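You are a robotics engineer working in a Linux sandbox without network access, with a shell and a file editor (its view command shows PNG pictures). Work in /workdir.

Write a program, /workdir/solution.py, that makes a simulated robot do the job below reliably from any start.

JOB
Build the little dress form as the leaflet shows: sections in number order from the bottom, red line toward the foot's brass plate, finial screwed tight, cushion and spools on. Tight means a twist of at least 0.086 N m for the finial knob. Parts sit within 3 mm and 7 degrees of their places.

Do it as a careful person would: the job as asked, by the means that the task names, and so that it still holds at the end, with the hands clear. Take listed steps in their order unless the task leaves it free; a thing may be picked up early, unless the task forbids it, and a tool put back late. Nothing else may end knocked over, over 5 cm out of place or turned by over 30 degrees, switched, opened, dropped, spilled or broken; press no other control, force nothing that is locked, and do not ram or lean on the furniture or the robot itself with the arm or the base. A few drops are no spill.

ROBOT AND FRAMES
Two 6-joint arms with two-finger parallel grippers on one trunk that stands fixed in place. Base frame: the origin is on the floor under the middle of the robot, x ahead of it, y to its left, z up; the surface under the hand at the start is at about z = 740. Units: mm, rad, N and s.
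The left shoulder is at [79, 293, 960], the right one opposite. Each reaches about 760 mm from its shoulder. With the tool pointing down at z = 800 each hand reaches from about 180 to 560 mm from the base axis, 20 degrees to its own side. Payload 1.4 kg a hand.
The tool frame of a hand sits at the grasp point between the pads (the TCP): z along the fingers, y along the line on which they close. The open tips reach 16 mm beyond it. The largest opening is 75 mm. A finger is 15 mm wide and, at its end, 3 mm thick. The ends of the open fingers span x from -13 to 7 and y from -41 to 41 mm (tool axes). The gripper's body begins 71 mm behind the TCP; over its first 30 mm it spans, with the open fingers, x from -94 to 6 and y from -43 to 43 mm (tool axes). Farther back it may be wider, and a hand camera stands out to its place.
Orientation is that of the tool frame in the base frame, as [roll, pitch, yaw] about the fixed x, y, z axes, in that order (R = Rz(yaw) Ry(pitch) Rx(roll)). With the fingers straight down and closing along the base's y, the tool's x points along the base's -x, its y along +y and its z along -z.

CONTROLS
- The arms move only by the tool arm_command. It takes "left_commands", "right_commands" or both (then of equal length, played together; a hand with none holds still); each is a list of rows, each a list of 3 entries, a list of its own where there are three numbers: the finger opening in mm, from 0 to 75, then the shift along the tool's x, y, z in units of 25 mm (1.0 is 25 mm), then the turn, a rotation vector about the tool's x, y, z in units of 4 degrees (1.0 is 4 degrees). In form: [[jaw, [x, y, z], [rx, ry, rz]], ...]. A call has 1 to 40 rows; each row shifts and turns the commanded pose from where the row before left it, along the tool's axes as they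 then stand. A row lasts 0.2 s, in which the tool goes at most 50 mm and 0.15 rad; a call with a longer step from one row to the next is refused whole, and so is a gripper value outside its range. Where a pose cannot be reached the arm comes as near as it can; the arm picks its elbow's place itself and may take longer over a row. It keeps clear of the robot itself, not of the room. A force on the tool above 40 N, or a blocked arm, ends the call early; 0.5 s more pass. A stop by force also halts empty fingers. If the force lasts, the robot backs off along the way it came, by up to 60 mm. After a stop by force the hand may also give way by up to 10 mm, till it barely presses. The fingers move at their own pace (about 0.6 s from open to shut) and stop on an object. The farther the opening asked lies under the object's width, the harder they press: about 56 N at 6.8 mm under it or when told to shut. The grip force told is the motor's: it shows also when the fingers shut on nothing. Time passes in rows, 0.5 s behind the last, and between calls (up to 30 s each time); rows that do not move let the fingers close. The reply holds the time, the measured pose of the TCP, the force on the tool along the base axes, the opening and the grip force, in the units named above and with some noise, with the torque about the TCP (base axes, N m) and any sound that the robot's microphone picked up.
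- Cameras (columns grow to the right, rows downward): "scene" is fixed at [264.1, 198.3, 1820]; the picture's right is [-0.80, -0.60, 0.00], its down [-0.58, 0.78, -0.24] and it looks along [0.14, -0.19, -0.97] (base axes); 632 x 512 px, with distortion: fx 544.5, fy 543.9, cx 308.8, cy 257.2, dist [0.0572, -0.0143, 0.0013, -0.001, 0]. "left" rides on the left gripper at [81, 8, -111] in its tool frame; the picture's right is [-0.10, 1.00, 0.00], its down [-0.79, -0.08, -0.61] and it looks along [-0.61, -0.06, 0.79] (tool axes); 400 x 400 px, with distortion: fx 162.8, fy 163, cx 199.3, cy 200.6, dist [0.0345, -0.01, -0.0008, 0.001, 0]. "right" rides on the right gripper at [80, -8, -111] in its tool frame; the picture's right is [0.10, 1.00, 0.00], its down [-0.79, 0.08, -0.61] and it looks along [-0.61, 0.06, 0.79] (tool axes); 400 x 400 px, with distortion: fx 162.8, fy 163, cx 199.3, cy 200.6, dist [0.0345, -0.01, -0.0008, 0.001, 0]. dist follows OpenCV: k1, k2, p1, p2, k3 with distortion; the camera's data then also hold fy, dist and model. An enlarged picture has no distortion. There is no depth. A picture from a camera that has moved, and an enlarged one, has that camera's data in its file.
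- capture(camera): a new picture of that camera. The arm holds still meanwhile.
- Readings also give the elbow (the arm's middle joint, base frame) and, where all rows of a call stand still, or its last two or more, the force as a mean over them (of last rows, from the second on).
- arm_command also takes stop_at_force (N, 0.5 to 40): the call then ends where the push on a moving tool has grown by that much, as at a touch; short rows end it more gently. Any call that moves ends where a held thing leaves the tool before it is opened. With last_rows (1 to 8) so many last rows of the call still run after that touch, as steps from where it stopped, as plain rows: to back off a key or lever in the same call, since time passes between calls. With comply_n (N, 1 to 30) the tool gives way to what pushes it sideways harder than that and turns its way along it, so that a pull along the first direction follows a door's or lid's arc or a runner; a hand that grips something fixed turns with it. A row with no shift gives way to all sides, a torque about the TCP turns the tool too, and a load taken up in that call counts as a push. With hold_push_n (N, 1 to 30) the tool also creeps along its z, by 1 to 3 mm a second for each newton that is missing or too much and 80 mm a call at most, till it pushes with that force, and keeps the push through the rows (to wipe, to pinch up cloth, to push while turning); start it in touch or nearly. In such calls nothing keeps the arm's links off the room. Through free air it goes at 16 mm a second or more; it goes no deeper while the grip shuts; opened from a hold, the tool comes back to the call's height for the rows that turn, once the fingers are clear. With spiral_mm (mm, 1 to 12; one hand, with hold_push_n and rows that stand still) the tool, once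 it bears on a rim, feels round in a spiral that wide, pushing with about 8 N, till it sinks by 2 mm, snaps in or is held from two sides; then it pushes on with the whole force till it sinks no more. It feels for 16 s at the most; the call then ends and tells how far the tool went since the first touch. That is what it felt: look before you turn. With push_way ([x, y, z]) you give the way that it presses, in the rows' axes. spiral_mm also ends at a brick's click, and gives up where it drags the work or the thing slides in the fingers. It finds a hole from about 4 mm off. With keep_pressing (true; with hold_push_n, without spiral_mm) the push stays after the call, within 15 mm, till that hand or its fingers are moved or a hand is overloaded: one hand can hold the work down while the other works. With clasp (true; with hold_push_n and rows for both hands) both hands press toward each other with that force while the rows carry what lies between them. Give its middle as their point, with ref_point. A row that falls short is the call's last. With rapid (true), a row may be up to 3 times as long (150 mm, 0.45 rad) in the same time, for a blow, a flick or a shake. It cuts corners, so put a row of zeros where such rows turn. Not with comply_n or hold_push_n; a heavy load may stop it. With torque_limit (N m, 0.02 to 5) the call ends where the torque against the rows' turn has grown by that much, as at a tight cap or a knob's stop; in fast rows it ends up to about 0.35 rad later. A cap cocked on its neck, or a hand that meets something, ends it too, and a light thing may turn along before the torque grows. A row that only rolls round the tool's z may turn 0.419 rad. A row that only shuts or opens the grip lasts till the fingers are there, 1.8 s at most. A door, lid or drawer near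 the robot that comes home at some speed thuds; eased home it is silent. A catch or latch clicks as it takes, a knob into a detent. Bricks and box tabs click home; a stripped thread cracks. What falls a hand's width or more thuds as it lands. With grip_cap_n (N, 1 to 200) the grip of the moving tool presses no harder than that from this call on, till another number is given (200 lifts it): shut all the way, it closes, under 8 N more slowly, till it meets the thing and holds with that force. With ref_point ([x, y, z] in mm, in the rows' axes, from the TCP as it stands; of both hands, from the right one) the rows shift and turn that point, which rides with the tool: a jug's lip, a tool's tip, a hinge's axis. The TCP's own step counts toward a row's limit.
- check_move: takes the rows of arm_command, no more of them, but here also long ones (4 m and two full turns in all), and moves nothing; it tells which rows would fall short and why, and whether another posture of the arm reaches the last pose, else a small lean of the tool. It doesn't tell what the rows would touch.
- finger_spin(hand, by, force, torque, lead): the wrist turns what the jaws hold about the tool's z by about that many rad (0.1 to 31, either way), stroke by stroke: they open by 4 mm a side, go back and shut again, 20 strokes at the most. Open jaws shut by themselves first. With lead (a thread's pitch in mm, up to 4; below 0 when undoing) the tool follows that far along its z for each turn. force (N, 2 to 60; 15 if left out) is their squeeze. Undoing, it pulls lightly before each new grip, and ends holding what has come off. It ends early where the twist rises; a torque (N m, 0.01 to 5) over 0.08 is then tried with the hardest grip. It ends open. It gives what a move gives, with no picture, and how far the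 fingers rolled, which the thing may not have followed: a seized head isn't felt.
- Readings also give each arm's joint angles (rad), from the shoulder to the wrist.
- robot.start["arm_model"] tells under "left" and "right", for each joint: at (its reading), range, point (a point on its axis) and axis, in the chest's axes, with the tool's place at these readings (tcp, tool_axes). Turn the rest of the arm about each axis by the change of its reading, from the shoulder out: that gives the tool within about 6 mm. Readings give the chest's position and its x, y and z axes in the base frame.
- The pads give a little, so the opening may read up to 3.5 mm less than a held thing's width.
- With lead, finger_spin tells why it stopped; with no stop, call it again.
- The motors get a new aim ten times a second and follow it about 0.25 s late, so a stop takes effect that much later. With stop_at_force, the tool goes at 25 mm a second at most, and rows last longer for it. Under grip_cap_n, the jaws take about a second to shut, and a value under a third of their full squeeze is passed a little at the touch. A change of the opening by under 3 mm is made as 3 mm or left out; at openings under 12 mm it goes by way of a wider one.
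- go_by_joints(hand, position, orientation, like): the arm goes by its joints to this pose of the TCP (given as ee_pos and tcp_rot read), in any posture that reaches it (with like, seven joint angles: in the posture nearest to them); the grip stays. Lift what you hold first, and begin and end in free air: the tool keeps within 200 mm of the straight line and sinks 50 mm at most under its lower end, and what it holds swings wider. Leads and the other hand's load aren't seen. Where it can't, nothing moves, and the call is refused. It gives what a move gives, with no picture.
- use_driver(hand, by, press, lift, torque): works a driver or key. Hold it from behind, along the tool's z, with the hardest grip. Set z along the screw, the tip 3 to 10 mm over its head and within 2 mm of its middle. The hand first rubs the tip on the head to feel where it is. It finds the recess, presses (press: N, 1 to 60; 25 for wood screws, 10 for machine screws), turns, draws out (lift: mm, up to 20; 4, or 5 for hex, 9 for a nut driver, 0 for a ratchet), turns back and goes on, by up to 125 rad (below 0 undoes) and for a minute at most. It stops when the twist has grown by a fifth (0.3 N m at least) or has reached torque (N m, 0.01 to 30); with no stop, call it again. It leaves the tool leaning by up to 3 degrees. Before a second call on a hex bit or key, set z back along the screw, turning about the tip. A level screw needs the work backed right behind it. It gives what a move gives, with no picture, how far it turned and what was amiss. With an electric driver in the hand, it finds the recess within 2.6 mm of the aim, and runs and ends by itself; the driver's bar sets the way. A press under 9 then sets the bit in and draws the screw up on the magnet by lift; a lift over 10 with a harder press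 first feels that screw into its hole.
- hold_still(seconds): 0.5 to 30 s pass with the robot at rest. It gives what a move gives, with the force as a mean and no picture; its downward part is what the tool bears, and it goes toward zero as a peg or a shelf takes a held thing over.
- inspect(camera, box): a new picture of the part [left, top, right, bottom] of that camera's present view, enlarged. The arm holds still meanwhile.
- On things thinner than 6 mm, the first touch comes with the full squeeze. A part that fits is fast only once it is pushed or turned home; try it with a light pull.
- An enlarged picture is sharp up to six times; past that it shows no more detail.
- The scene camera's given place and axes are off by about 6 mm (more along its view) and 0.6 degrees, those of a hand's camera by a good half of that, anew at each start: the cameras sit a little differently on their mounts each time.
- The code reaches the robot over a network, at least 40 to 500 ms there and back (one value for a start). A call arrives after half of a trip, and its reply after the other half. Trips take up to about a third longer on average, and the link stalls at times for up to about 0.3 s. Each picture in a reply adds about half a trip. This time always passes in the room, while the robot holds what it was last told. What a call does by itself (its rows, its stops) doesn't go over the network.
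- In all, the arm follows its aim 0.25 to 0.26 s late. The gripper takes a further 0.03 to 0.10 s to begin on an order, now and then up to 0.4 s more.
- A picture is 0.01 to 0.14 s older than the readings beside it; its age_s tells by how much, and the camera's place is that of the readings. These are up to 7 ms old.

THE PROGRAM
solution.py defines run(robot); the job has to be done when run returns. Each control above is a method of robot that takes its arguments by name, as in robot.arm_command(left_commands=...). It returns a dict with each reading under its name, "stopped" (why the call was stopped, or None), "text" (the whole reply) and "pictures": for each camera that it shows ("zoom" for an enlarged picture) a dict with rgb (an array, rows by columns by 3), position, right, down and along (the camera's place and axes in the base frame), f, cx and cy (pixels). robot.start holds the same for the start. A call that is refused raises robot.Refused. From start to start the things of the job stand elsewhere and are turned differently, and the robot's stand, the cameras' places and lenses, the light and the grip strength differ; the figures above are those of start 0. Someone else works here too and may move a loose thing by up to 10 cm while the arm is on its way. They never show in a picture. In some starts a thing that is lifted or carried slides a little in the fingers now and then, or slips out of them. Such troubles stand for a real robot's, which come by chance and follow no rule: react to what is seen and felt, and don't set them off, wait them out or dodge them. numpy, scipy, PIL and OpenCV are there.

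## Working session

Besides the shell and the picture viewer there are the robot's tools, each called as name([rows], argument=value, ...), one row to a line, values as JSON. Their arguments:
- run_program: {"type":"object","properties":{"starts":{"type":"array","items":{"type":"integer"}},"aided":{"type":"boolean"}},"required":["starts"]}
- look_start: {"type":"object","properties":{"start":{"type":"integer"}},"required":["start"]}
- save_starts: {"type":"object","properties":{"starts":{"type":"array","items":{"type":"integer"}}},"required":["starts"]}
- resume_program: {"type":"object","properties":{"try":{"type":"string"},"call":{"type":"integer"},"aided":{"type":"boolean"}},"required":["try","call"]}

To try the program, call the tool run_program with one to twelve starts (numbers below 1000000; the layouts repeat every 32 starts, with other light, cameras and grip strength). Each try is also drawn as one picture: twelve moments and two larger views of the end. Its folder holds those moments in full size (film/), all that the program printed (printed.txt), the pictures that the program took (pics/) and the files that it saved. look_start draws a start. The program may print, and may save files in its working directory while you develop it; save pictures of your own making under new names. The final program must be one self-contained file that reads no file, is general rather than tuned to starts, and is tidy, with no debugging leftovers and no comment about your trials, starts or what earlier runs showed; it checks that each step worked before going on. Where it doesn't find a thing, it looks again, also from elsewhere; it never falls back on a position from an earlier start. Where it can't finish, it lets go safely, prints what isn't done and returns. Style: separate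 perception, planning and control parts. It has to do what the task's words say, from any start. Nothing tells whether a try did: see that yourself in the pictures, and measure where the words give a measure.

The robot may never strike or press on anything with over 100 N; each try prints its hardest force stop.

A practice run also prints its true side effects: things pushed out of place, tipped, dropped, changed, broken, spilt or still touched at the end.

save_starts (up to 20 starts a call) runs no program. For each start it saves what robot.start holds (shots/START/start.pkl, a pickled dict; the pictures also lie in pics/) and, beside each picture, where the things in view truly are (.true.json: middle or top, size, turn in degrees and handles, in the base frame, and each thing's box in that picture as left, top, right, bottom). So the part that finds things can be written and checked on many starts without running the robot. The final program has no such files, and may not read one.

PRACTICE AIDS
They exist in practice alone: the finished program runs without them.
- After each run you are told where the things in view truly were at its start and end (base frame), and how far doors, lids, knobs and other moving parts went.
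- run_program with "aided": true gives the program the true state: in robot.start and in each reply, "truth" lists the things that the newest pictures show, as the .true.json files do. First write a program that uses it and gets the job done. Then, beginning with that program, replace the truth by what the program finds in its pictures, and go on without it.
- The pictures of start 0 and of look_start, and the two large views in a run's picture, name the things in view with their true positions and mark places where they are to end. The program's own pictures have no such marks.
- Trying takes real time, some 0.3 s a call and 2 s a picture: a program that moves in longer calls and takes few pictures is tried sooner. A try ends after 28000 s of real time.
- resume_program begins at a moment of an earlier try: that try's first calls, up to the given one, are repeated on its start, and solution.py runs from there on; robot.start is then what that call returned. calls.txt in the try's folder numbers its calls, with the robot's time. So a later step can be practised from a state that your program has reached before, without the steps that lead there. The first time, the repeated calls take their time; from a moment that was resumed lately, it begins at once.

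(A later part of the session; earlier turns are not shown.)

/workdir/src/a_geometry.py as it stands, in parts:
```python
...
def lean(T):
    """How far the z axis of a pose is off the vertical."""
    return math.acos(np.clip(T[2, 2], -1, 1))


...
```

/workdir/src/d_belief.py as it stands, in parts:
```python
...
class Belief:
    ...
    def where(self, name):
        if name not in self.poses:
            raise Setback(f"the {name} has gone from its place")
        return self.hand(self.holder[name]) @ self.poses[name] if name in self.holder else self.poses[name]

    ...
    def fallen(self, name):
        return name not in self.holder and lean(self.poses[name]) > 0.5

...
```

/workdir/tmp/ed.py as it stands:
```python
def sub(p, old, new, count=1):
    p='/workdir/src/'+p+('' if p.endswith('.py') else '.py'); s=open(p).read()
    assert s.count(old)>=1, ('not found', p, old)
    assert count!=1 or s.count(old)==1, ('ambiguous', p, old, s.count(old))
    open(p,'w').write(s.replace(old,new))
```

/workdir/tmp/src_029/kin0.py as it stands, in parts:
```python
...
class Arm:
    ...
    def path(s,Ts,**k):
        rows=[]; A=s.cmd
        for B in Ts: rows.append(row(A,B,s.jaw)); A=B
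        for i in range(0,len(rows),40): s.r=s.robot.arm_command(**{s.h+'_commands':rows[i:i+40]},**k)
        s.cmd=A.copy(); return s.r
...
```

```bash
cd /workdir; cat src/g_control.py src/i_building.py
```

```text
from f_planning import *

# ======================================================================================================
# Control
# ======================================================================================================

# How far each joint trails its command, by friction, once it has moved.
FRICTION = np.array([0.0045, 0.014, 0.007, 0.007, 0.0075, 0.0065])
# A swing of the joints that overcomes their friction and hardly shifts the tool.
SWING = np.array([0.005, 0.0135, -0.0105, 0.008, 0.008, 0.0065])
# What the command must add to the joints for the sag of an empty arm.
BIAS = np.array([0.0, -0.004, -0.001, -0.001, 0.0, 0.0])
# How hard the joints hold against a load, in N mm for each rad.
STIFFNESS = np.array([85e3, 85e3, 85e3, 10e3, 10e3, 10e3])
# An arm that trails its command by much more than this counts as blocked.
MOST_LAG = 80.0


def paced(side, path, speed):
    """Postures, one to a row, along a chain of postures: easing in and out, at up to a speed in mm/s."""
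    fine = np.vstack([np.linspace(a, b, 12, endpoint=False) for a, b in zip(path, path[1:])] + [path[-1]])
    poses = [forward(side, q) for q in fine]
    steps = np.array([twist(inv(A) @ B) for A, B in zip(poses, poses[1:])])
    lengths = np.max([norm(steps[:, :3], axis=1), 330 * norm(steps[:, 3:], axis=1),
                      280 * abs(np.diff(fine, axis=0)).max(1)], 0)
    way = np.concatenate([[0], np.cumsum(lengths + 1e-6)])
    ramp = 2 + int(speed / 80)
    count = int(way[-1] / (0.2 * speed)) + ramp
    pace = np.minimum((np.minimum(np.arange(count), np.arange(count)[::-1]) + 1) / ramp, 1)
    marks = np.cumsum(pace) / pace.sum() * way[-1]
    return list(np.column_stack([np.interp(marks, way, angles) for angles in fine.T]))


class Arm:
    """Moves one arm along joint paths and keeps the belief up with its readings."""

    def __init__(self, robot, belief, side):
        self.robot, self.belief, self.side = robot, belief, side
        self.jaw, self.camera_offsets, self.bias, self.weight = WIDEST, [], BIAS, 0.0
        self.aim = self.read_joints(robot.start)
        self.take(robot.start)

    def read_joints(self, reply):
        q = np.delete(reply[f"{self.side}_joint angles"], 2) - np.array([0, 0, 1, 1, 1, 0]) * math.pi / 2
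        return q * [-1, 1, 1, 1, -1, -1] if self.side == "left" else q

    def take(self, reply):
        self.q, self.gap = self.read_joints(reply), reply[f"{self.side}_finger_gap"]
        self.force, self.torque = (np.array(reply[f"{self.side}_{what}"]) for what in ("force", "torque"))
        self.stopped, self.fresh = reply["stopped"], True
        if f"{self.side} hand out of reach" in reply["text"]:
            self.stopped = "a pose is out of reach"
        if self.stopped:
            self.aim = self.q
        self.belief.read(self.side, self.q, self.aim - self.command(self.q), self.weight)

    def read_camera(self, camera):
        """A picture's camera pose is a finer reading than the joints', but for a fixed offset."""
        T = camera @ inv(MOUNT[self.side])
        if self.fresh:
            self.camera_offsets.append(T[:3, 3] - forward(self.side, self.q)[:3, 3])
        T[:3, 3] -= np.mean(self.camera_offsets, 0)
        self.q, self.fresh = joints(self.side, T)[0], False
        self.belief.read(self.side, self.q, self.aim - self.command(self.q), self.weight)

    def command(self, q, push=0.0):
        """The aim at which the arm rests at joint readings, bearing its load and pressing down with a force."""
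        T, points, axes = chain(self.side, q)
        levers = np.cross(axes, T[:3, 3] - points)
        give = (self.weight - push) * levers[:, 2] / STIFFNESS
        return q + self.bias + give * MOST_LAG / max(norm(give @ levers), MOST_LAG)

    def order(self, control, aim, **arguments):
        try:
            reply = control(**arguments)
        except self.robot.Refused as refusal:
            raise Setback(str(refusal)) from refusal
        self.aim = aim
        self.take(reply)

    def jump(self, q):
        """Goes by joints through free air; afterwards the robot's command is known exactly."""
        T = forward(self.side, q)
        self.order(self.robot.go_by_joints, q, hand=self.side, position=T[:3, 3].tolist(),
                   orientation=Rotation.from_matrix(T[:3, :3]).as_euler("xyz").tolist())

    def play(self, aims, **options):
        """Plays one row for each aim."""
        for first in range(0, len(aims), 40):
            chunk = aims[first:first + 40]
            poses = [forward(self.side, q) for q in [self.aim, *chunk]]
            steps = [twist(inv(A) @ B) for A, B in zip(poses, poses[1:])]
            rows = [[float(self.jaw), (step[:3] / 25).tolist(), (step[3:] / math.radians(4)).tolist()]
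                    for step in steps]
            self.order(self.robot.arm_command, chunk[-1], **{f"{self.side}_commands": rows}, **options)
            if self.stopped:
                raise Setback(self.stopped)

    def follow(self, postures, speed=200.0):
        """Goes through postures and comes to rest in the last."""
        self.bias = BIAS
        aims = [self.command(q) for q in postures]
        aims[-1] += np.sign(postures[-1] - [self.q, *postures][-2]) * FRICTION
        self.play(paced(self.side, [self.aim, *aims], speed) + [aims[-1]] * 2)
        self.jump(aims[-1])

    def line(self, T):
        """Joint readings along the straight way to a true tool pose."""
        now = self.belief.hand(self.side)
        count = int(norm(T[:3, 3] - now[:3, 3]) / 15) + 1
        path = [self.belief.readings_for(self.side, blend(now, T, (k + 1) / count)) for k in range(count)]
        if path[-1][1] < 0:
            raise Setback("a pose is out of reach")
        return [q for q, _ in path]

    def glide(self, T, speed=60.0):
        """Takes the tool straight to a true pose, leading each joint by its friction or by the lead that it has."""
        path = self.line(T)
        way = np.clip((path[-1] - self.q) / 0.004, -1, 1)
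        lead = way * np.clip(np.sign(way) * (self.aim - self.command(self.q)), FRICTION, 1.7 * FRICTION)
        self.play(paced(self.side, [self.aim, *(self.command(q) + lead for q in path)], speed))

    def trace(self, poses, speed=150.0, **options):
        """Takes the tool through true poses, leading each joint by its friction in the way that it then moves."""
        path = paced(self.side, [self.q] + [self.belief.readings_for(self.side, T)[0] for T in poses], speed)
        leads = np.clip(np.diff([self.q, *path], axis=0) / 0.002, -1, 1) * FRICTION
        self.play([self.command(q) + lead for q, lead in zip(path, leads)], **options)

    def miss(self, T):
        """How far the tool is short of a pose."""
        return T[:3, 3] - self.belief.hand(self.side)[:3, 3]

    def ease(self, T, speed=60.0):
        """Goes straight to a pose and swings out there, which leaves the joints free of their friction."""
        path = self.line(T)
        aims = [self.command(q) for q in path]
        approach = paced(self.side, [self.aim, *aims], speed) if norm(self.miss(T)) > 4 else []
        swings = [aims[-1] + size * (-1) ** k * SWING for k, size in enumerate(np.linspace(1.9, 0.5, 8))]
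        self.play(approach + [aim for aim in swings for _ in range(2)] + aims[-1:])
        self.bias = self.bias + 0.5 * np.clip(path[-1] - self.q, -0.03, 0.03)

    def settle(self, T, across, along, tries=3):
        """Eases to a pose till it is met sideways and in height."""
        for _ in range(tries):
            self.ease(T)
            miss = self.miss(T)
            note("settle", miss)
            if norm(miss[:2]) < across and abs(miss[2]) < along:
                break

    def hoist(self, T, weight):
        """Lifts a heavy load to a pose, and corrects the guess of its weight by how far the arm sags."""
        for share in (0.35, 0.7):
            self.weight = share * weight
            self.glide(self.belief.hand(self.side))
        self.weight = weight
        for _ in range(4):
            self.glide(T)
            note("hoist", self.weight, self.miss(T), self.force)
            if abs(self.miss(T)[2]) < 9:
                break
            self.weight = float(np.clip(self.weight + self.miss(T)[2] / 5, 0, 15))

    def wiggle(self, poses, push):
        """Goes through poses with swinging joints, which keeps friction away, and at the last presses down."""
        path = [self.belief.readings_for(self.side, T)[0] for T in poses]
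        aims = [self.command(q) for q in path] + [self.command(path[-1], push * min(k / 5, 1)) for k in range(8)]
        sizes = [1.9] * (len(aims) - 2) + [1.1, 0.0]
        self.play([aim + size * (-1) ** k * SWING for k, (aim, size) in enumerate(zip(aims, sizes)) for _ in range(2)])

    def relax(self):
        """Stays in place, neither pressing nor bearing anything."""
        self.weight, self.bias = 0.0, BIAS if self.weight else self.bias
        self.glide(self.belief.hand(self.side))

    def shut(self, force):
        self.jaw = 0.0
        self.play([self.aim] * 3, grip_cap_n=force)

    def open(self, jaw):
        self.jaw = min(jaw, WIDEST)
        self.pause()

    def pause(self):
        self.play([self.aim] * 3)

    def steady(self):
        """A stretched arm swings on after a move; waits till it is still."""
        for _ in range(8 if self.fresh and self.q[2] < STRETCHED else 0):
            before = self.q
            self.pause()
            if abs(self.q - before).max() < 0.003:
                break
from h_handling import *

# ======================================================================================================
# Skills: fitting parts and tightening the finial
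# ======================================================================================================

# How far the top of the form may shift and turn while the finial is turned, and the finial against that top.
SWAYING, ON_STUD = np.array([1.0, 1.0, 0.3, 0.004, 0.004, 0.08]), np.array([0.5, 0.5, 0.6, 0.015, 0.015, 0.01])
# How hard a part is pressed home.
PUSH = 3.0
# How high the finial stands over its seat when its thread begins to take.
THREAD = 6.0
# Turning the finial twists the form: first by the play of its joints, then like a spring of about 0.6 N m a rad.
PLAY_TWIST, TIGHT_TWIST, MOST_TWIST = 0.27, 0.5, 0.57
# What the wrist must feel beyond the free running of the finial, in N m: well over the 0.086 that count as tight.
TIGHT_TORQUE = 0.12
# Swings of the form's top that leave each joint in the middle of its play.
SWAYS = (0.22, -0.18, 0.14, -0.1, 0.06, -0.03, 0.0)


def support_of(name):
    return "foot" if name in ORDER[1:5] else "shoulder" if name == "finial" else ORDER[ORDER.index(name) - 1]


class Building(Handling):
    """Puts held parts on the form by sight, and works the finial."""

    def seat_of(self, name):
        """The pose in which a part sits on the one under it; of alike ones, that nearest to its present turn."""
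        under = support_of(name)
        seat = self.belief.where(under) @ inv(PLACES[under][0]) @ PLACES[name][0]
        step = 1e-3 if name in ROUND else math.pi / 2 if name == "pole" else math.tau
        if under == "pole":
            quarters = round(heading(inv(seat) @ self.belief.where("foot")) / (math.pi / 2))
            seat = seat @ pose(rz(quarters * math.pi / 2))
        return seat @ pose(rz(step * round(heading(inv(seat) @ self.belief.where(name)) / step)))

    def offset(self, name):
        """The twist from a part's seat to where it is."""
        return twist(inv(self.seat_of(name)) @ self.belief.where(name))

    def over_seat(self, name, height, turn=0.0):
        """The tool pose that holds a part at a height over its seat."""
        return self.seat_of(name) @ pose(rz(turn), UP * height) @ inv(self.belief.poses[name])

    def watch(self, side, name, spread=ON_FORM / 2, both=False):
        """Measures a part and, if it shows, the one under it, which may have moved by a spread."""
        eye, under = self.eyes[side], support_of(name)
        points = [carry(T, SHAPES[name].vertices) for T in (self.belief.where(name), self.seat_of(name))]
        if under != "foot":
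            vertices = SHAPES[under].vertices
            points.append(carry(self.belief.where(under), vertices[vertices[:, 2] > SHAPES[under].height - 48]))
        view = eye.zoom(np.vstack(points), 25 if under == "foot" else 8)
        if not any(eye.measure(view, name, 0.4, IN_HAND * scale) for scale in (0.33, 1, 3, 7)):
            raise Setback(f"the {name} doesn't show where it should")
        if not any(eye.measure(view, under, 0.4, spread * scale) for scale in ((1, 3, 8) if both else (1,))) and both:
            raise Setback(f"the {under} doesn't show where it should")

    def align(self, side, name, height):
        """Brings a held part to a height right over its seat."""
        for _ in range(4):
            self.arms[side].ease(self.over_seat(name, height))
            self.watch(side, name)
            note("align", self.offset(name) * [1, 1, 1, 57, 57, 57])
            if norm(self.offset(name)[:2]) < 1.1:
                break

    def lower(self, side, name, floor):
        """Wiggles a part in at its entry, and on down to a height over its seat."""
        arm, entry = self.arms[side], PLACES[name][1]
        height, stuck = self.offset(name)[2], 0
        while height > floor + 0.8 and stuck < 2:
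            aim = floor - 0.5 if height < entry - 5 else max(entry - 2.5, floor - 0.5)
            heights = np.linspace(height, aim, int(abs(height - aim) / 2.2) + 2)[1:]
            arm.wiggle([self.over_seat(name, h) for h in heights], PUSH)
            stuck += self.offset(name)[2] > height - 1.5
            height = self.offset(name)[2]
            note("down", aim, self.offset(name)[:3], "force", arm.force)
        arm.relax()

    def fit(self, move):
        """Puts the held part on the form. The finial is only started on its thread."""
        name, side = move.name, move.side
        arm, belief, entry = self.arms[side], self.belief, PLACES[name][1]
        floor = THREAD * (name == "finial")
        self.hover(side, move.target @ inv(belief.poses[name]), entry + 26, entry + 18, entry + 12)
        self.check_load(side)
        self.watch(side, name, ON_FORM * 2, both=True)
        for _ in range(3):
            self.align(side, name, entry + 6)
            self.lower(side, name, floor)
            if name == "finial":
                arm.trace([self.over_seat(name, floor - 2, -0.1 * (k + 1)) for k in range(10)])
            self.watch(side, name)
            note("seated", self.offset(name) * [1, 1, 1, 57, 57, 57])
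            if self.offset(name)[2] < max(entry - 4, floor + 0.8):
                break
            if name == "finial":
                arm.trace([self.over_seat(name, entry + 2, 0.1 * (k + 1)) for k in range(10)])
            arm.glide(self.over_seat(name, entry + 8), 25)
        else:
            raise Setback(f"the {name} won't go on")
        seat = self.seat_of(name) @ shift(0, 0, floor)
        self.let_go(side)
        belief.put_on(name, support_of(name), seat, ON_FORM * 2)
        self.rise(side, 28)
        if not self.seated(side, name):
            raise Setback(f"the {name} doesn't sit right")

    def seated(self, side, name):
        self.watch(side, name)
        offset = self.offset(name) - [0, 0, THREAD * (name == "finial"), 0, 0, 0]
        note("left", offset * [1, 1, 1, 57, 57, 57])
        return norm(offset[:2]) < 2.5 and abs(offset[2]) < 2.0 and norm(offset[3:]) < 0.1

    def lose(self, name):
        """A part that slips out right over its seat may well have dropped onto it."""
        if self.belief.on_foot(name) and support_of(name) in self.built and norm(self.offset(name)[:2]) < 6:
            self.belief.put_on(name, support_of(name), self.seat_of(name) @ shift(0, 0, 2), IN_HAND * 2)
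        else:
            self.belief.forget(name)

    def form_twist(self, side):
        """Looks at the top of the form; gives how far it is twisted clockwise against the foot."""
        eye, height = self.eyes[side], np.clip(self.offset("finial")[2], 0, THREAD + 1)
        view = eye.zoom(np.vstack([carry(self.belief.where(name), SHAPES[name].vertices)
                                   for name in ("shoulder", "finial")]), 8)
        if not any(eye.measure(view, "shoulder", 0.4, SWAYING * scale) for scale in (1, [3] * 3 + [1] * 3, 6)):
            raise Setback("the shoulder doesn't show where it should")
        self.belief.put_on("finial", "shoulder", self.seat_of("finial") @ shift(0, 0, height), ON_STUD)
        if not any(eye.measure(view, "finial", 0.35, ON_STUD * scale) for scale in (0, [2, 2, 5, 1, 1, 0])):
            raise Setback("the finial doesn't show where it should")
        turned = -heading(inv(self.belief.where("foot")) @ self.belief.where("shoulder"))
        note("twist", math.degrees(turned), "height", self.offset("finial")[2], self.arms[side].force, float(self.arms[side].torque[2]))
        return turned

    def round_finial(self, strokes, azimuth):
        """The pose of a hand that is to grip the finial from an azimuth."""
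        return pose(rz(azimuth), self.belief.where("finial")[:3, 3]) @ strokes.grasp.hand

    def come_to_finial(self):
        """Brings an open hand round the finial; gives the strokes that it can make there."""
        plans = [self.planner.plan_strokes(side) for side in sorted(SIDES, key=lambda side: side != self.busy)]
        strokes = next((plan for plan in plans if plan), None)
        if strokes is None:
            raise Setback("no hand can turn the finial")
        side, middle = strokes.side, (strokes.first + strokes.last) / 2
        self.arms[side].jaw = strokes.grasp.opening
        self.hover(side, self.round_finial(strokes, middle), 28, 20, 10)
        self.form_twist(side)
        self.arms[side].glide(self.round_finial(strokes, middle))
        return strokes, middle

    def grip_finial(self, strokes, now, azimuth):
        """Swings the open hand round the finial to an azimuth and grips. Gives its pose against the form's axis."""
        side, arm = strokes.side, self.arms[strokes.side]
        if abs(azimuth - now) > 0.01:
            arm.trace([self.round_finial(strokes, a) for a in np.linspace(now, azimuth, 13)[1:]], 200)
        for _ in range(3):
            self.form_twist(side)
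            T = self.round_finial(strokes, azimuth)
            note("knob", arm.miss(T))
            if norm(arm.miss(T) / [2.5, 2.5, 1.5]) < 1:
                break
            arm.ease(T)
        hand = inv(pose(rz(azimuth), self.belief.where("finial")[:3, 3])) @ self.belief.hand(side)
        hand[1, 3] = 0
        arm.shut(FULL_GRIP)
        if abs(arm.gap - strokes.grasp.width + 1) > 3:
            raise Setback("the fingers didn't close on the finial")
        return hand

    def turn_finial(self, side, hand, start, end, share):
        """Carries the gripped finial round the form's axis between two azimuths; gives the form's twist.

        The top of the form is expected to turn along by a share of that.
        """
        centre = [*self.belief.where("foot")[:2, 3], self.belief.where("finial")[2, 3] - 0.3]
        azimuths = np.linspace(start, end, int(abs(end - start) / 0.1) + 2)[1:]
        self.arms[side].trace([pose(rz(azimuth), centre) @ hand for azimuth in azimuths], torque_limit=0.3)
        self.belief.poses["shoulder"] = self.belief.poses["shoulder"] @ pose(rz(share * (end - start)))
        return self.form_twist(side)

    def stroke(self, strokes, hand, step, running):
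        """Turns the gripped finial in steps till the stroke ends or it is tight, then lets the form unwind.

        Gives the hand's azimuth and whether the finial is tight. Adds to the torques felt while it runs free.
        """
        side, azimuth, turned, tight = strokes.side, strokes.first, 0.0, False
        while azimuth > strokes.last + 0.01 and not tight:
            loaded = turned > PLAY_TWIST + 0.04
            start, azimuth = azimuth, max(azimuth - (0.12 if loaded else step), strokes.last)
            turned = self.turn_finial(side, hand, start, azimuth, 0.4 * loaded)
            torque = self.arms[side].torque[2]
            if turned < PLAY_TWIST + 0.04:
                running.append(torque)
            tight = turned > (TIGHT_TWIST if torque - np.median(running or [0.05]) > TIGHT_TORQUE else MOST_TWIST)
        if turned > PLAY_TWIST + 0.04:
            note("LOADED", math.degrees(turned), float(torque), float(np.median(running or [0.05])), tight)
            start, azimuth = azimuth, min(azimuth + turned - PLAY_TWIST, strokes.first)
            self.turn_finial(side, hand, start, azimuth, 1.0)
        return azimuth, tight

    def tighten(self):
        """Screws the finial down stroke by stroke, with care in the first strokes and near its seat."""
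        strokes, azimuth = self.come_to_finial()
        side, heights, running, tight = strokes.side, [], [], False
        while not tight:
            hand = self.grip_finial(strokes, azimuth, strokes.first)
            heights.append(self.offset("finial")[2])
            if len(heights) > 10 and heights[-11] - heights[-1] < 0.5:
                raise Setback("the finial doesn't go down")
            step = 0.2 if heights[-1] < 0.45 else 0.45 if len(heights) < 2 or heights[-1] < 0.9 else math.pi
            azimuth, tight = self.stroke(strokes, hand, step, running)
            self.arms[side].open(strokes.grasp.opening)
        self.form_twist(side)
        self.rise(side, 28)
        if self.offset("finial")[2] > 1.5:
            raise Setback("the finial jams above its seat")

    def straighten(self):
        """Sways the form by its tight finial less and less, till its top is in line with the foot."""
        strokes, azimuth = self.come_to_finial()
        side, hand = strokes.side, self.grip_finial(strokes, azimuth, azimuth)
        turned = self.form_twist(side)
        for count, wanted in enumerate(SWAYS + (0.0,) * 3):
            if count < len(SWAYS) or abs(turned) > 0.025:
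                start, azimuth = azimuth, float(np.clip(azimuth + turned + wanted, strokes.last, strokes.first))
                turned = self.turn_finial(side, hand, start, azimuth, 1.0)
        self.arms[side].open(strokes.grasp.opening)
        self.rise(side, 28)
        return strokes

    def review(self, strokes):
        """Looks over the whole form from a step back; gives each part's twist from its place on the foot."""
        side, belief, eye = strokes.side, self.belief, self.eyes[strokes.side]
        middle = (strokes.first + strokes.last) / 2
        self.hover(side, shift(*rz(middle) @ [-70, 0, 0]) @ self.round_finial(strokes, middle), 0, -20)
        for name in ORDER[ORDER.index("hem board"):ORDER.index("shoulder")]:
            belief.put_on(name, "foot", belief.where("foot") @ PLACES[name][0], SWAYING)
        offsets = {}
        for names in (ORDER[:5], ORDER[5:]):
            view = eye.zoom(np.vstack([carry(belief.where(name), SHAPES[name].vertices) for name in names]), 8)
            for name in names:
                if eye.measure(view, name, 0.35, ON_FORM):
                    offsets[name] = twist(inv(belief.where("foot") @ PLACES[name][0]) @ belief.where(name))
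                    note("review", name, offsets[name] * [1, 1, 1, 57, 57, 57])
        return offsets
```

```bash
cd /workdir; cat src/z_dev.py tmp/main_all.py tmp/main_drop.py tmp/build.py; cat tmp/t43.py; python3 tmp/t43.py 2>&1 | tail -20
```

```text
from j_job import *
import os, pickle, time, traceback, glob, re
np.set_printoptions(precision=1, suppress=True, linewidth=200)
class Dev:
    """recording wrapper (development only)"""
    def __init__(s, robot):
        s.robot = robot; s.start = robot.start; s.Refused = robot.Refused; s.log = []; s.n = 0; s.pic = 0; s.truth = {}; s.t = 0
        s.keep(robot.start, 'start', {})
        s.resumed = robot.start.get('time', 1) > 0.5
        if s.resumed: s.start = pickle.load(open('/workdir/shots/0/start.pkl', 'rb'))
    def keep(s, r, name, k):
        if 'time' in r: s.t = r['time']
        if r.get('truth'):
            sp = 0
            for t in r['truth']:
                key = t['name']
                if 'spool' in key: key += str(sp); sp += 1
                s.truth[key] = t
            s.last_truth = r['truth']
        r = dict(r)
        if r.get('pictures'): r['pictures'] = {c: {**p, 'rgb': None} for c, p in r['pictures'].items()}
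        s.log.append((name, k, r))
    def __getattr__(s, name):
        if name.startswith('__'): raise AttributeError(name)
        def call(**k):
            r = getattr(s.robot, name)(**k); s.n += 1
            if r.get('pictures'): s.pic += 1
            s.keep(r, name, k)
            if r.get('stopped'): note('STOPPED', name, r['stopped'])
            if 'sound' in r.get('text', '').lower() or 'heard' in r.get('text', '').lower(): note('TEXT', r['text'][:900])
            return r
        return call
DEV = {}
def _fmt(w):
    if isinstance(w, Sighting): return 'q=%.2f n=%.0f px=%.2f' % (w.quality, w.support, w.pixel)
    if isinstance(w, float): return '%.2f' % w
    if isinstance(w, list) and w and isinstance(w[0], tuple) and len(w[0]) == 4: return ' | '.join('%s %.2f r%.2f' % (f[1], f[0], f[3]) for f in w[:4])
    return str(w)
def _note(*words):
    r = DEV['robot']
    extra = ''
    if str(words[0]) in ('measure', 'fingers'): extra = ' chi=%.0f' % getattr(DEV['job'].belief, 'surprise', -1)
    print('[c%d p%d t%.0f]' % (r.n, r.pic, r.t), *[_fmt(w) for w in words], extra, file=DEV['out'], flush=True)
    sg = [w for w in words if isinstance(w, Sighting)] + [w[0][2] for w in words if isinstance(w, list) and w and isinstance(w[0], tuple) and len(w[0]) == 4]
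    if sg and hasattr(sg[0], 'outline'):
        o = sg[0].outline; e = o.errors(sg[0].pose)[0]
        DEV.setdefault('marks', []).append((r.pic, words[0], str(words[1])[:12], o.view.project(carry(sg[0].pose, o.points)).astype(np.float16), e.astype(np.float16), o.strength.astype(np.float16)))
def _install():
    import sys
    for m in list(sys.modules.values()):
        if getattr(m, '__file__', '') and '/workdir/src/' in (m.__file__ or '') and hasattr(m, 'note'): m.note = _note
    globals()['note'] = _note
TRUE = {'iron foot': 'foot', 'pin cushion ring': 'cushion', 'turned pole': 'pole', 'hem board': 'hem board', 'hem section': 'section 1', 'hip section': 'section 2', 'seat section': 'section 3', 'belly section': 'section 4', 'waist section': 'section 5', 'rib section': 'section 6', 'bust section': 'section 7', 'shoulder section': 'shoulder', 'neck piece': 'neck', 'finial knob': 'finial'}
def compare(job, truth):
    sp = ['blue spool', 'yellow spool']; rows = []
    for t in truth:
        n = TRUE.get(t['name']) or (sp.pop(0) if 'spool' in t['name'] else None)
        if n is None: continue
        if n not in job.belief.poses: note('MISSING', n, t['centre']); continue
        V = SHAPES[n].vertices; T = job.belief.where(n); c = carry(T, (V.min(0) + V.max(0)) / 2)
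        dy = 0 if n in ROUND else np.degrees(wrap(heading(T) - np.radians(t['yaw'])))
        if n == 'pole': dy = (dy + 45) % 90 - 45
        rows.append((n, c, c - t['centre'], dy))
    if len(rows) > 3:
        A = np.vstack([[[1, 0, -c[1]], [0, 1, c[0]]] for n, c, d, y in rows]); b = np.concatenate([d[:2] for n, c, d, y in rows]); w = np.ones(len(b))
        for _ in range(10): x = np.linalg.lstsq(A * w[:, None], b * w, rcond=None)[0]; w = 1 / np.sqrt(1 + (b - A @ x) ** 2)
        res = (b - A @ x).reshape(-1, 2)
        note('COMPARE gauge', x * [1, 1, 1e3], 'worst %.1f mm' % abs(res).max(), 'yaw %.1f' % max(abs(r[3]) for r in rows), [(r[0], e.round(1).tolist(), round(r[3], 1)) for r, e in zip(rows, res) if abs(e).max() > 1.5 or abs(r[3]) > 3].__repr__())
def run(robot):
    r = Dev(robot); DEV.update(robot=r, out=open(os.environ.get('DEVLOG', 'log.txt'), 'w')); _install(); t0 = time.process_time()
    try:
        job = DEV['job'] = Job(r)
        dev_main(job, r)
    except Exception:
        print(traceback.format_exc().strip().splitlines()[-1]); note('CRASH', traceback.format_exc())
    finally:
        note('cpu', time.process_time() - t0)
        if not os.environ.get('DEVLOG'): pickle.dump(r.log, open('log.pkl', 'wb'))
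        pickle.dump(DEV.get('marks', []), open(os.environ.get('DEVLOG', 'log.txt')[:-4] + '_marks.pkl', 'wb'))
def attach(job, r):
    for o in [job, *job.arms.values(), *job.eyes.values()]: o.robot = r
def save(job, r, tag, index):
    attach(job, None); recs = {s: e.records for s, e in job.eyes.items()}
    for e in job.eyes.values(): e.records = []
    try:
        state = dict(index=index, belief=job.belief.__dict__, arms={s: a.__dict__.copy() for s, a in job.arms.items()}, eyes={s: dict(felts=e.felts, wide=View(e.wide.image[:1, :1], e.wide.focal, e.wide.centre, e.wide.lens).__dict__) for s, e in job.eyes.items()},
                     planner={k: v for k, v in job.planner.__dict__.items() if k != 'belief'}, job={k: v for k, v in job.__dict__.items() if k not in ('belief', 'arms', 'eyes', 'planner', 'robot', 'moves')})
        state['moves'] = {n: [(m.name, m.side, tuple(m.grasp), m.target) for m in v] for n, v in job.moves.items()}
        for a in state['arms'].values(): a.pop('belief'); a.pop('robot')
        pickle.dump(state, open('ck_%04d_%s.pkl' % (r.n, tag.replace(' ', '')), 'wb'))
    finally:
        attach(job, r)
        for s, e in job.eyes.items(): e.records = recs[s]
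def restore(job, f):
    st = pickle.load(open(f, 'rb')); job.belief.__dict__.update(st['belief']); job.__dict__.update(st['job'])
    for s in SIDES: job.arms[s].__dict__.update(st['arms'][s]); job.eyes[s].__dict__.update(st['eyes'][s]); w = st['eyes'][s]['wide']; job.eyes[s].wide = View(np.zeros((400, 400, 3), np.float32), w['focal'], w['centre'], w['lens'])
    for n, v in st.get('moves', {}).items(): job.moves[n] = [Move(a, 'lift', b, Grasp(*g), t, 0) for a, b, g, t in v]
    job.planner = Planner.__new__(Planner); job.planner.__dict__.update(st['planner']); job.planner.belief = job.belief
    return st['index']
def tell(r):
    d = {t['name'][:6]: t for t in getattr(r, 'last_truth', [])}
    s = 'TRUTH ' + ' '.join('%s' % int(d[n]['yaw']) if n in d else '.' for n in ['iron f','turned','hem bo','hem se','hip se','seat s','belly ','waist ','rib se','bust s','should','neck p','finial'])
    if 'finial' in d and 'should' in d: s += ' rel %d ' % ((d['finial']['yaw'] - d['should']['yaw'] + 180) % 360 - 180)
    return s + [[int(v) for v in d[n]['centre']] for n in ('iron f', 'should', 'finial') if n in d].__repr__()
def run_all(job, r):
    def checkpointed():
        step = Job.next_step(job)
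        if step and (step[0].__name__ != 'make_handy' or not job.handy):
            del job.next_step, job.form_twist
            save(job, r, step[0].__name__ + '_' + step[1], 0)
            job.next_step, job.form_twist = checkpointed, twisted
        return step
    def twisted(side):
        t = Job.form_twist(job, side)
        if r.truth: note(tell(r))
        return t
    if r.resumed:
        f = open('/workdir/tmp/resume_%s.txt' % re.search(r'start(\d+)', os.getcwd()).group(1)).read().strip(); restore(job, f); r.n = int(f.split('ck_')[1][:4]); note('RESUMED', f); job.tries.clear()
    else:
        job.survey()
        if r.truth: compare(job, list(r.truth.values()))
    job.next_step, job.form_twist = checkpointed, twisted
    job.work(); job.attempt(job.park); job.report(); note('END', job.built[-1:], job.tight, job.straight)
def dev_main(job, r):
    run_all(job, r)
KEYS = {v: k for k, v in TRUE.items()}
def truth_of(r, name):
    key = KEYS.get(name, 'spool')
    return [(t['centre'], t['yaw'], t['tilt']) for t in r.truth.values() if key in t['name']]
def drop(job, r, name, height, roll, pitch):
    move = job.plan(name, 'lift')
    job.begin(move); job.pick(move); side = move.side; arm = job.arms[side]
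    T = move.target @ inv(job.belief.poses[name])
    job.hover(side, T, height, height / 2)
    now = job.belief.hand(side)
    for k in (1, 0.7, 0.4):
        T = now @ pose(rx(roll * k) @ ry(pitch * k))
        q, m = job.belief.readings_for(side, T)
        if m > 0.05 and job.clearance(side, q) > 10: arm.follow([q], 100); break
    note('DROP', name, lean(job.belief.where(name)), job.belief.where(name)[:3, 3])
    arm.open(75); arm.pause(); job.belief.forget(name); job.moves[name].clear()
def dev_main(job, r):
    job.survey()
    import zlib
    start = int(os.getcwd().split('start')[-1]); rng = np.random.default_rng(start)
    lists = [['pole', 'section 3', 'neck'], ['blue spool', 'shoulder', 'finial'], ['hem board', 'pole', 'yellow spool'], ['finial', 'section 6', 'cushion'], ['shoulder', 'neck', 'section 1'], ['section 5', 'pole', 'finial']]
    def checkpointed():
        step = Job.next_step(job)
        if step[0].__name__ not in ('find', 'stage') or step[0].__name__ == 'stage' and not job.belief.fallen(step[1]): return None
        note('STATE', step[1], truth_of(r, step[1]), step[1] in job.belief.poses and (carry(job.belief.where(step[1]), SHAPES[step[1]].middle), math.degrees(lean(job.belief.where(step[1])))))
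        del job.next_step; save(job, r, step[0].__name__ + '_' + step[1], 0); job.next_step = checkpointed
        return step
    job.next_step = checkpointed
    for name in lists[start % 6]:
        if not job.attempt(drop, job, r, name, rng.uniform(110, 200), rng.uniform(-0.7, 0.7), rng.choice([-0.8, 0.8])): job.attempt(job.recover); continue
        job.attempt(job.recover); job.tries.clear(); job.work()
        note('RESULT', name, truth_of(r, name), name in job.belief.poses and not job.belief.fallen(name))
        if name not in job.belief.poses or job.belief.fallen(name): break
    job.attempt(job.park)
import sys,glob,re
# usage: build.py [dev_main_file]  (no argument: final program)
files=sorted(f for f in glob.glob('/workdir/src/[a-y]_*.py'))
dev=sys.argv[1:] 
parts=[]
for f in files+(['/workdir/src/z_dev.py']+dev if dev else []):
    s=re.sub(r'^from [a-z]_\w+ import \*\n','',open(f).read(),flags=re.M).strip('\n')
    parts.append(s)
s='\n\n\n'.join(parts)+'\n'
if not dev:
    s=s.replace('def note(*words):\n    pass\n\n\n','')
    s=re.sub(r'^ *note\(.*\n','',s,flags=re.M)
open('/workdir/solution.py','w').write(s)
compile(s,'solution.py','exec'); print(len(s.splitlines()),'lines')
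import glob,pickle,re,numpy as np
for d in sorted(glob.glob('runs/0[23][0-9]_*')):
    n=int(d[5:8])
    if n not in (24,25,27,29,32): continue
    try: L=pickle.load(open(d+'/log.pkl','rb'))
    except Exception: continue
    for side in ('left','right'):
        held=None;prev=None
        for i,(name,k,r) in enumerate(L):
            if side+'_finger_gap' not in r: continue
            g=r[side+'_finger_gap']; rows=k.get(side+'_commands')
            if rows and rows[-1][0]>0: held=None
            if rows and 'grip_cap_n' in k and g>2: held=(r['time'],g,r[side+'_ee_pos'])
            elif held and (g<1.5 or 'left the tool' in str(r['stopped'])):
                print(d[5:],i,name,'w %.0f'%held[1],'dt %.1f..%.1f'%(prev['time']-held[0],r['time']-held[0]),'from',np.round(held[2]),'prev',np.round(prev[side+'_ee_pos']),'at',np.round(r[side+'_ee_pos']),str(r['stopped'])[:18]); held=None
            prev=r
024_start3 463 arm_command w 58 dt 1.4..4.6 from [ 357. -455.  757.] prev [ 356. -456.  779.] at [ 392. -372.  805.] stopped in row 10 
024_start6 547 arm_command w 29 dt 1.7..5.6 from [ 460. -198.  760.] prev [ 461. -199.  781.] at [438. -61. 987.] stopped in row 11 
024_start7 727 arm_command w 56 dt 1.3..6.3 from [ 493. -237.  762.] prev [ 492. -237.  783.] at [ 292. -176.  991.] stopped in row 13 
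027_start32 577 arm_command w 57 dt 1.9..6.1 from [ 572. -378.  755.] prev [ 571. -378.  774.] at [ 531. -297.  864.] stopped in row 6 (
027_start34 154 arm_command w 20 dt 4.9..8.0 from [497.  48. 771.] prev [495.  46. 789.] at [381. -28. 840.] stopped in row 9 (
029_start69 497 arm_command w 57 dt 1.5..4.6 from [329. 193. 757.] prev [329. 193. 779.] at [310. 161. 833.] stopped in row 9 (
029_start73 494 arm_command w 46 dt 1.6..2.6 from [363. 418. 759.] prev [363. 418. 783.] at [364. 417. 784.] stopped in row 1 (
029_start73 507 arm_command w 46 dt 0.0..2.0 from [362. 416. 756.] prev [362. 416. 756.] at [364. 416. 779.] stopped in row 4 (
029_start73 364 arm_command w 55 dt 0.0..3.0 from [ 415. -425.  760.] prev [ 415. -425.  760.] at [ 416. -426.  784.] stopped in row 4 (
029_start75 524 arm_command w 46 dt 1.4..6.0 from [ 389. -448.  759.] prev [ 388. -448.  781.] at [ 446. -115.  948.] stopped in row 16 
029_start79 542 arm_command w 57 dt 1.8..6.4 from [377. 289. 757.] prev [376. 288. 780.] at [305. 136. 958.] stopped in row 11 
```

```bash
cd /workdir; ls -d runs/03* | tr '\n' ' '; grep -l "DROP " runs/03*/log.txt; grep -h "RESULT\|STATE\|DROP " runs/03*/log.txt | cut -c1-220 | head -50
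```

```text
runs/030_start35 runs/031_start35 runs/032_start35 runs/033_start65 runs/034_start35 runs/035_start35 runs/036_start35 [c292 p4 t438] RESULT section 5 [([747.0, -507.0, 755.0], 43.0, 0)] 
[c312 p11 t470] RESULT finial [([567.0, -387.0, 754.0], 56.0, 0)] 
[c325 p16 t491] RESULT neck [([588.0, -160.0, 749.0], -42.0, 0)] 
[c346 p23 t524] RESULT yellow spool [([475.0, -415.0, 756.0], -46.0, 0), ([527.0, -506.0, 756.0], 20.0, 0)] 
[c364 p27 t556] RESULT section 4 [([567.0, 233.0, 755.0], -66.0, 0)] 
[c293 p4 t439] RESULT section 5 [([749.0, -507.0, 755.0], 43.0, 0)] 
[c315 p11 t475] RESULT finial [([567.0, -387.0, 754.0], 57.0, 0)] 
[c345 p22 t523] RESULT yellow spool [([475.0, -415.0, 756.0], -46.0, 0), ([461.0, -506.0, 756.0], -59.0, 0)] 
[c359 p26 t546] RESULT section 3 [([504.0, -286.0, 755.0], -175.0, 0)] 
[c374 p30 t570] RESULT section 4 [([572.0, 232.0, 755.0], -67.0, 0)] 
[c387 p34 t591] RESULT section 6 [([467.0, 237.0, 755.0], -108.0, 0)] 
[c403 p38 t618] RESULT hem board [([402.0, -332.0, 753.0], 90.0, 0)] 
[c300 p7 t454] RESULT section 5 [([447.0, -586.0, 755.0], 84.0, 0)] 
[c321 p14 t487] RESULT section 3 [([509.0, -247.0, 755.0], -173.0, 0)] 
[c346 p21 t527] RESULT section 4 [([573.0, 235.0, 754.0], -67.0, 0)] 
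[c365 p28 t554] RESULT section 6 [([467.0, 234.0, 755.0], -88.0, 0)] 
[c386 p35 t590] RESULT hem board [([406.0, -343.0, 753.0], 133.0, 0)] 
```

```bash
cd /workdir; cat tmp/ed.py; cat > tmp/e41.py <<'EOF'
import sys; sys.path.insert(0,'/workdir/tmp')
from ed import sub
sub('h_handling','''        if not 0.85 * grasp.width - 2 < arm.gap < 1.05 * grasp.width + 2.5:
''','''        least, most = (3, grasp.opening - 3) if belief.fallen(name) else (0.85 * grasp.width - 2, 1.05 * grasp.width + 2.5)
        if not least < arm.gap < most:
''')
sub('e_eyes','''        least *= 0.7 if name == "foot" else 1.0
''','''        least *= 0.7 if name == "foot" or lean(self.belief.where(name)) > 1 else 1.0
''')
sub('e_eyes','''            least = 0.5 if name in ("cushion", "foot") else 0.6
''','''            least = 0.42 if name in self.belief.lost else 0.5 if name in ("cushion", "foot") else 0.6
''')
EOF
python3 tmp/e41.py; python3 tmp/build.py tmp/main_drop.py
```

```text
def sub(p, old, new, count=1):
    p='/workdir/src/'+p+('' if p.endswith('.py') else '.py'); s=open(p).read()
    assert s.count(old)>=1, ('not found', p, old)
    assert count!=1 or s.count(old)==1, ('ambiguous', p, old, s.count(old))
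    open(p,'w').write(s.replace(old,new))
2529 lines
```

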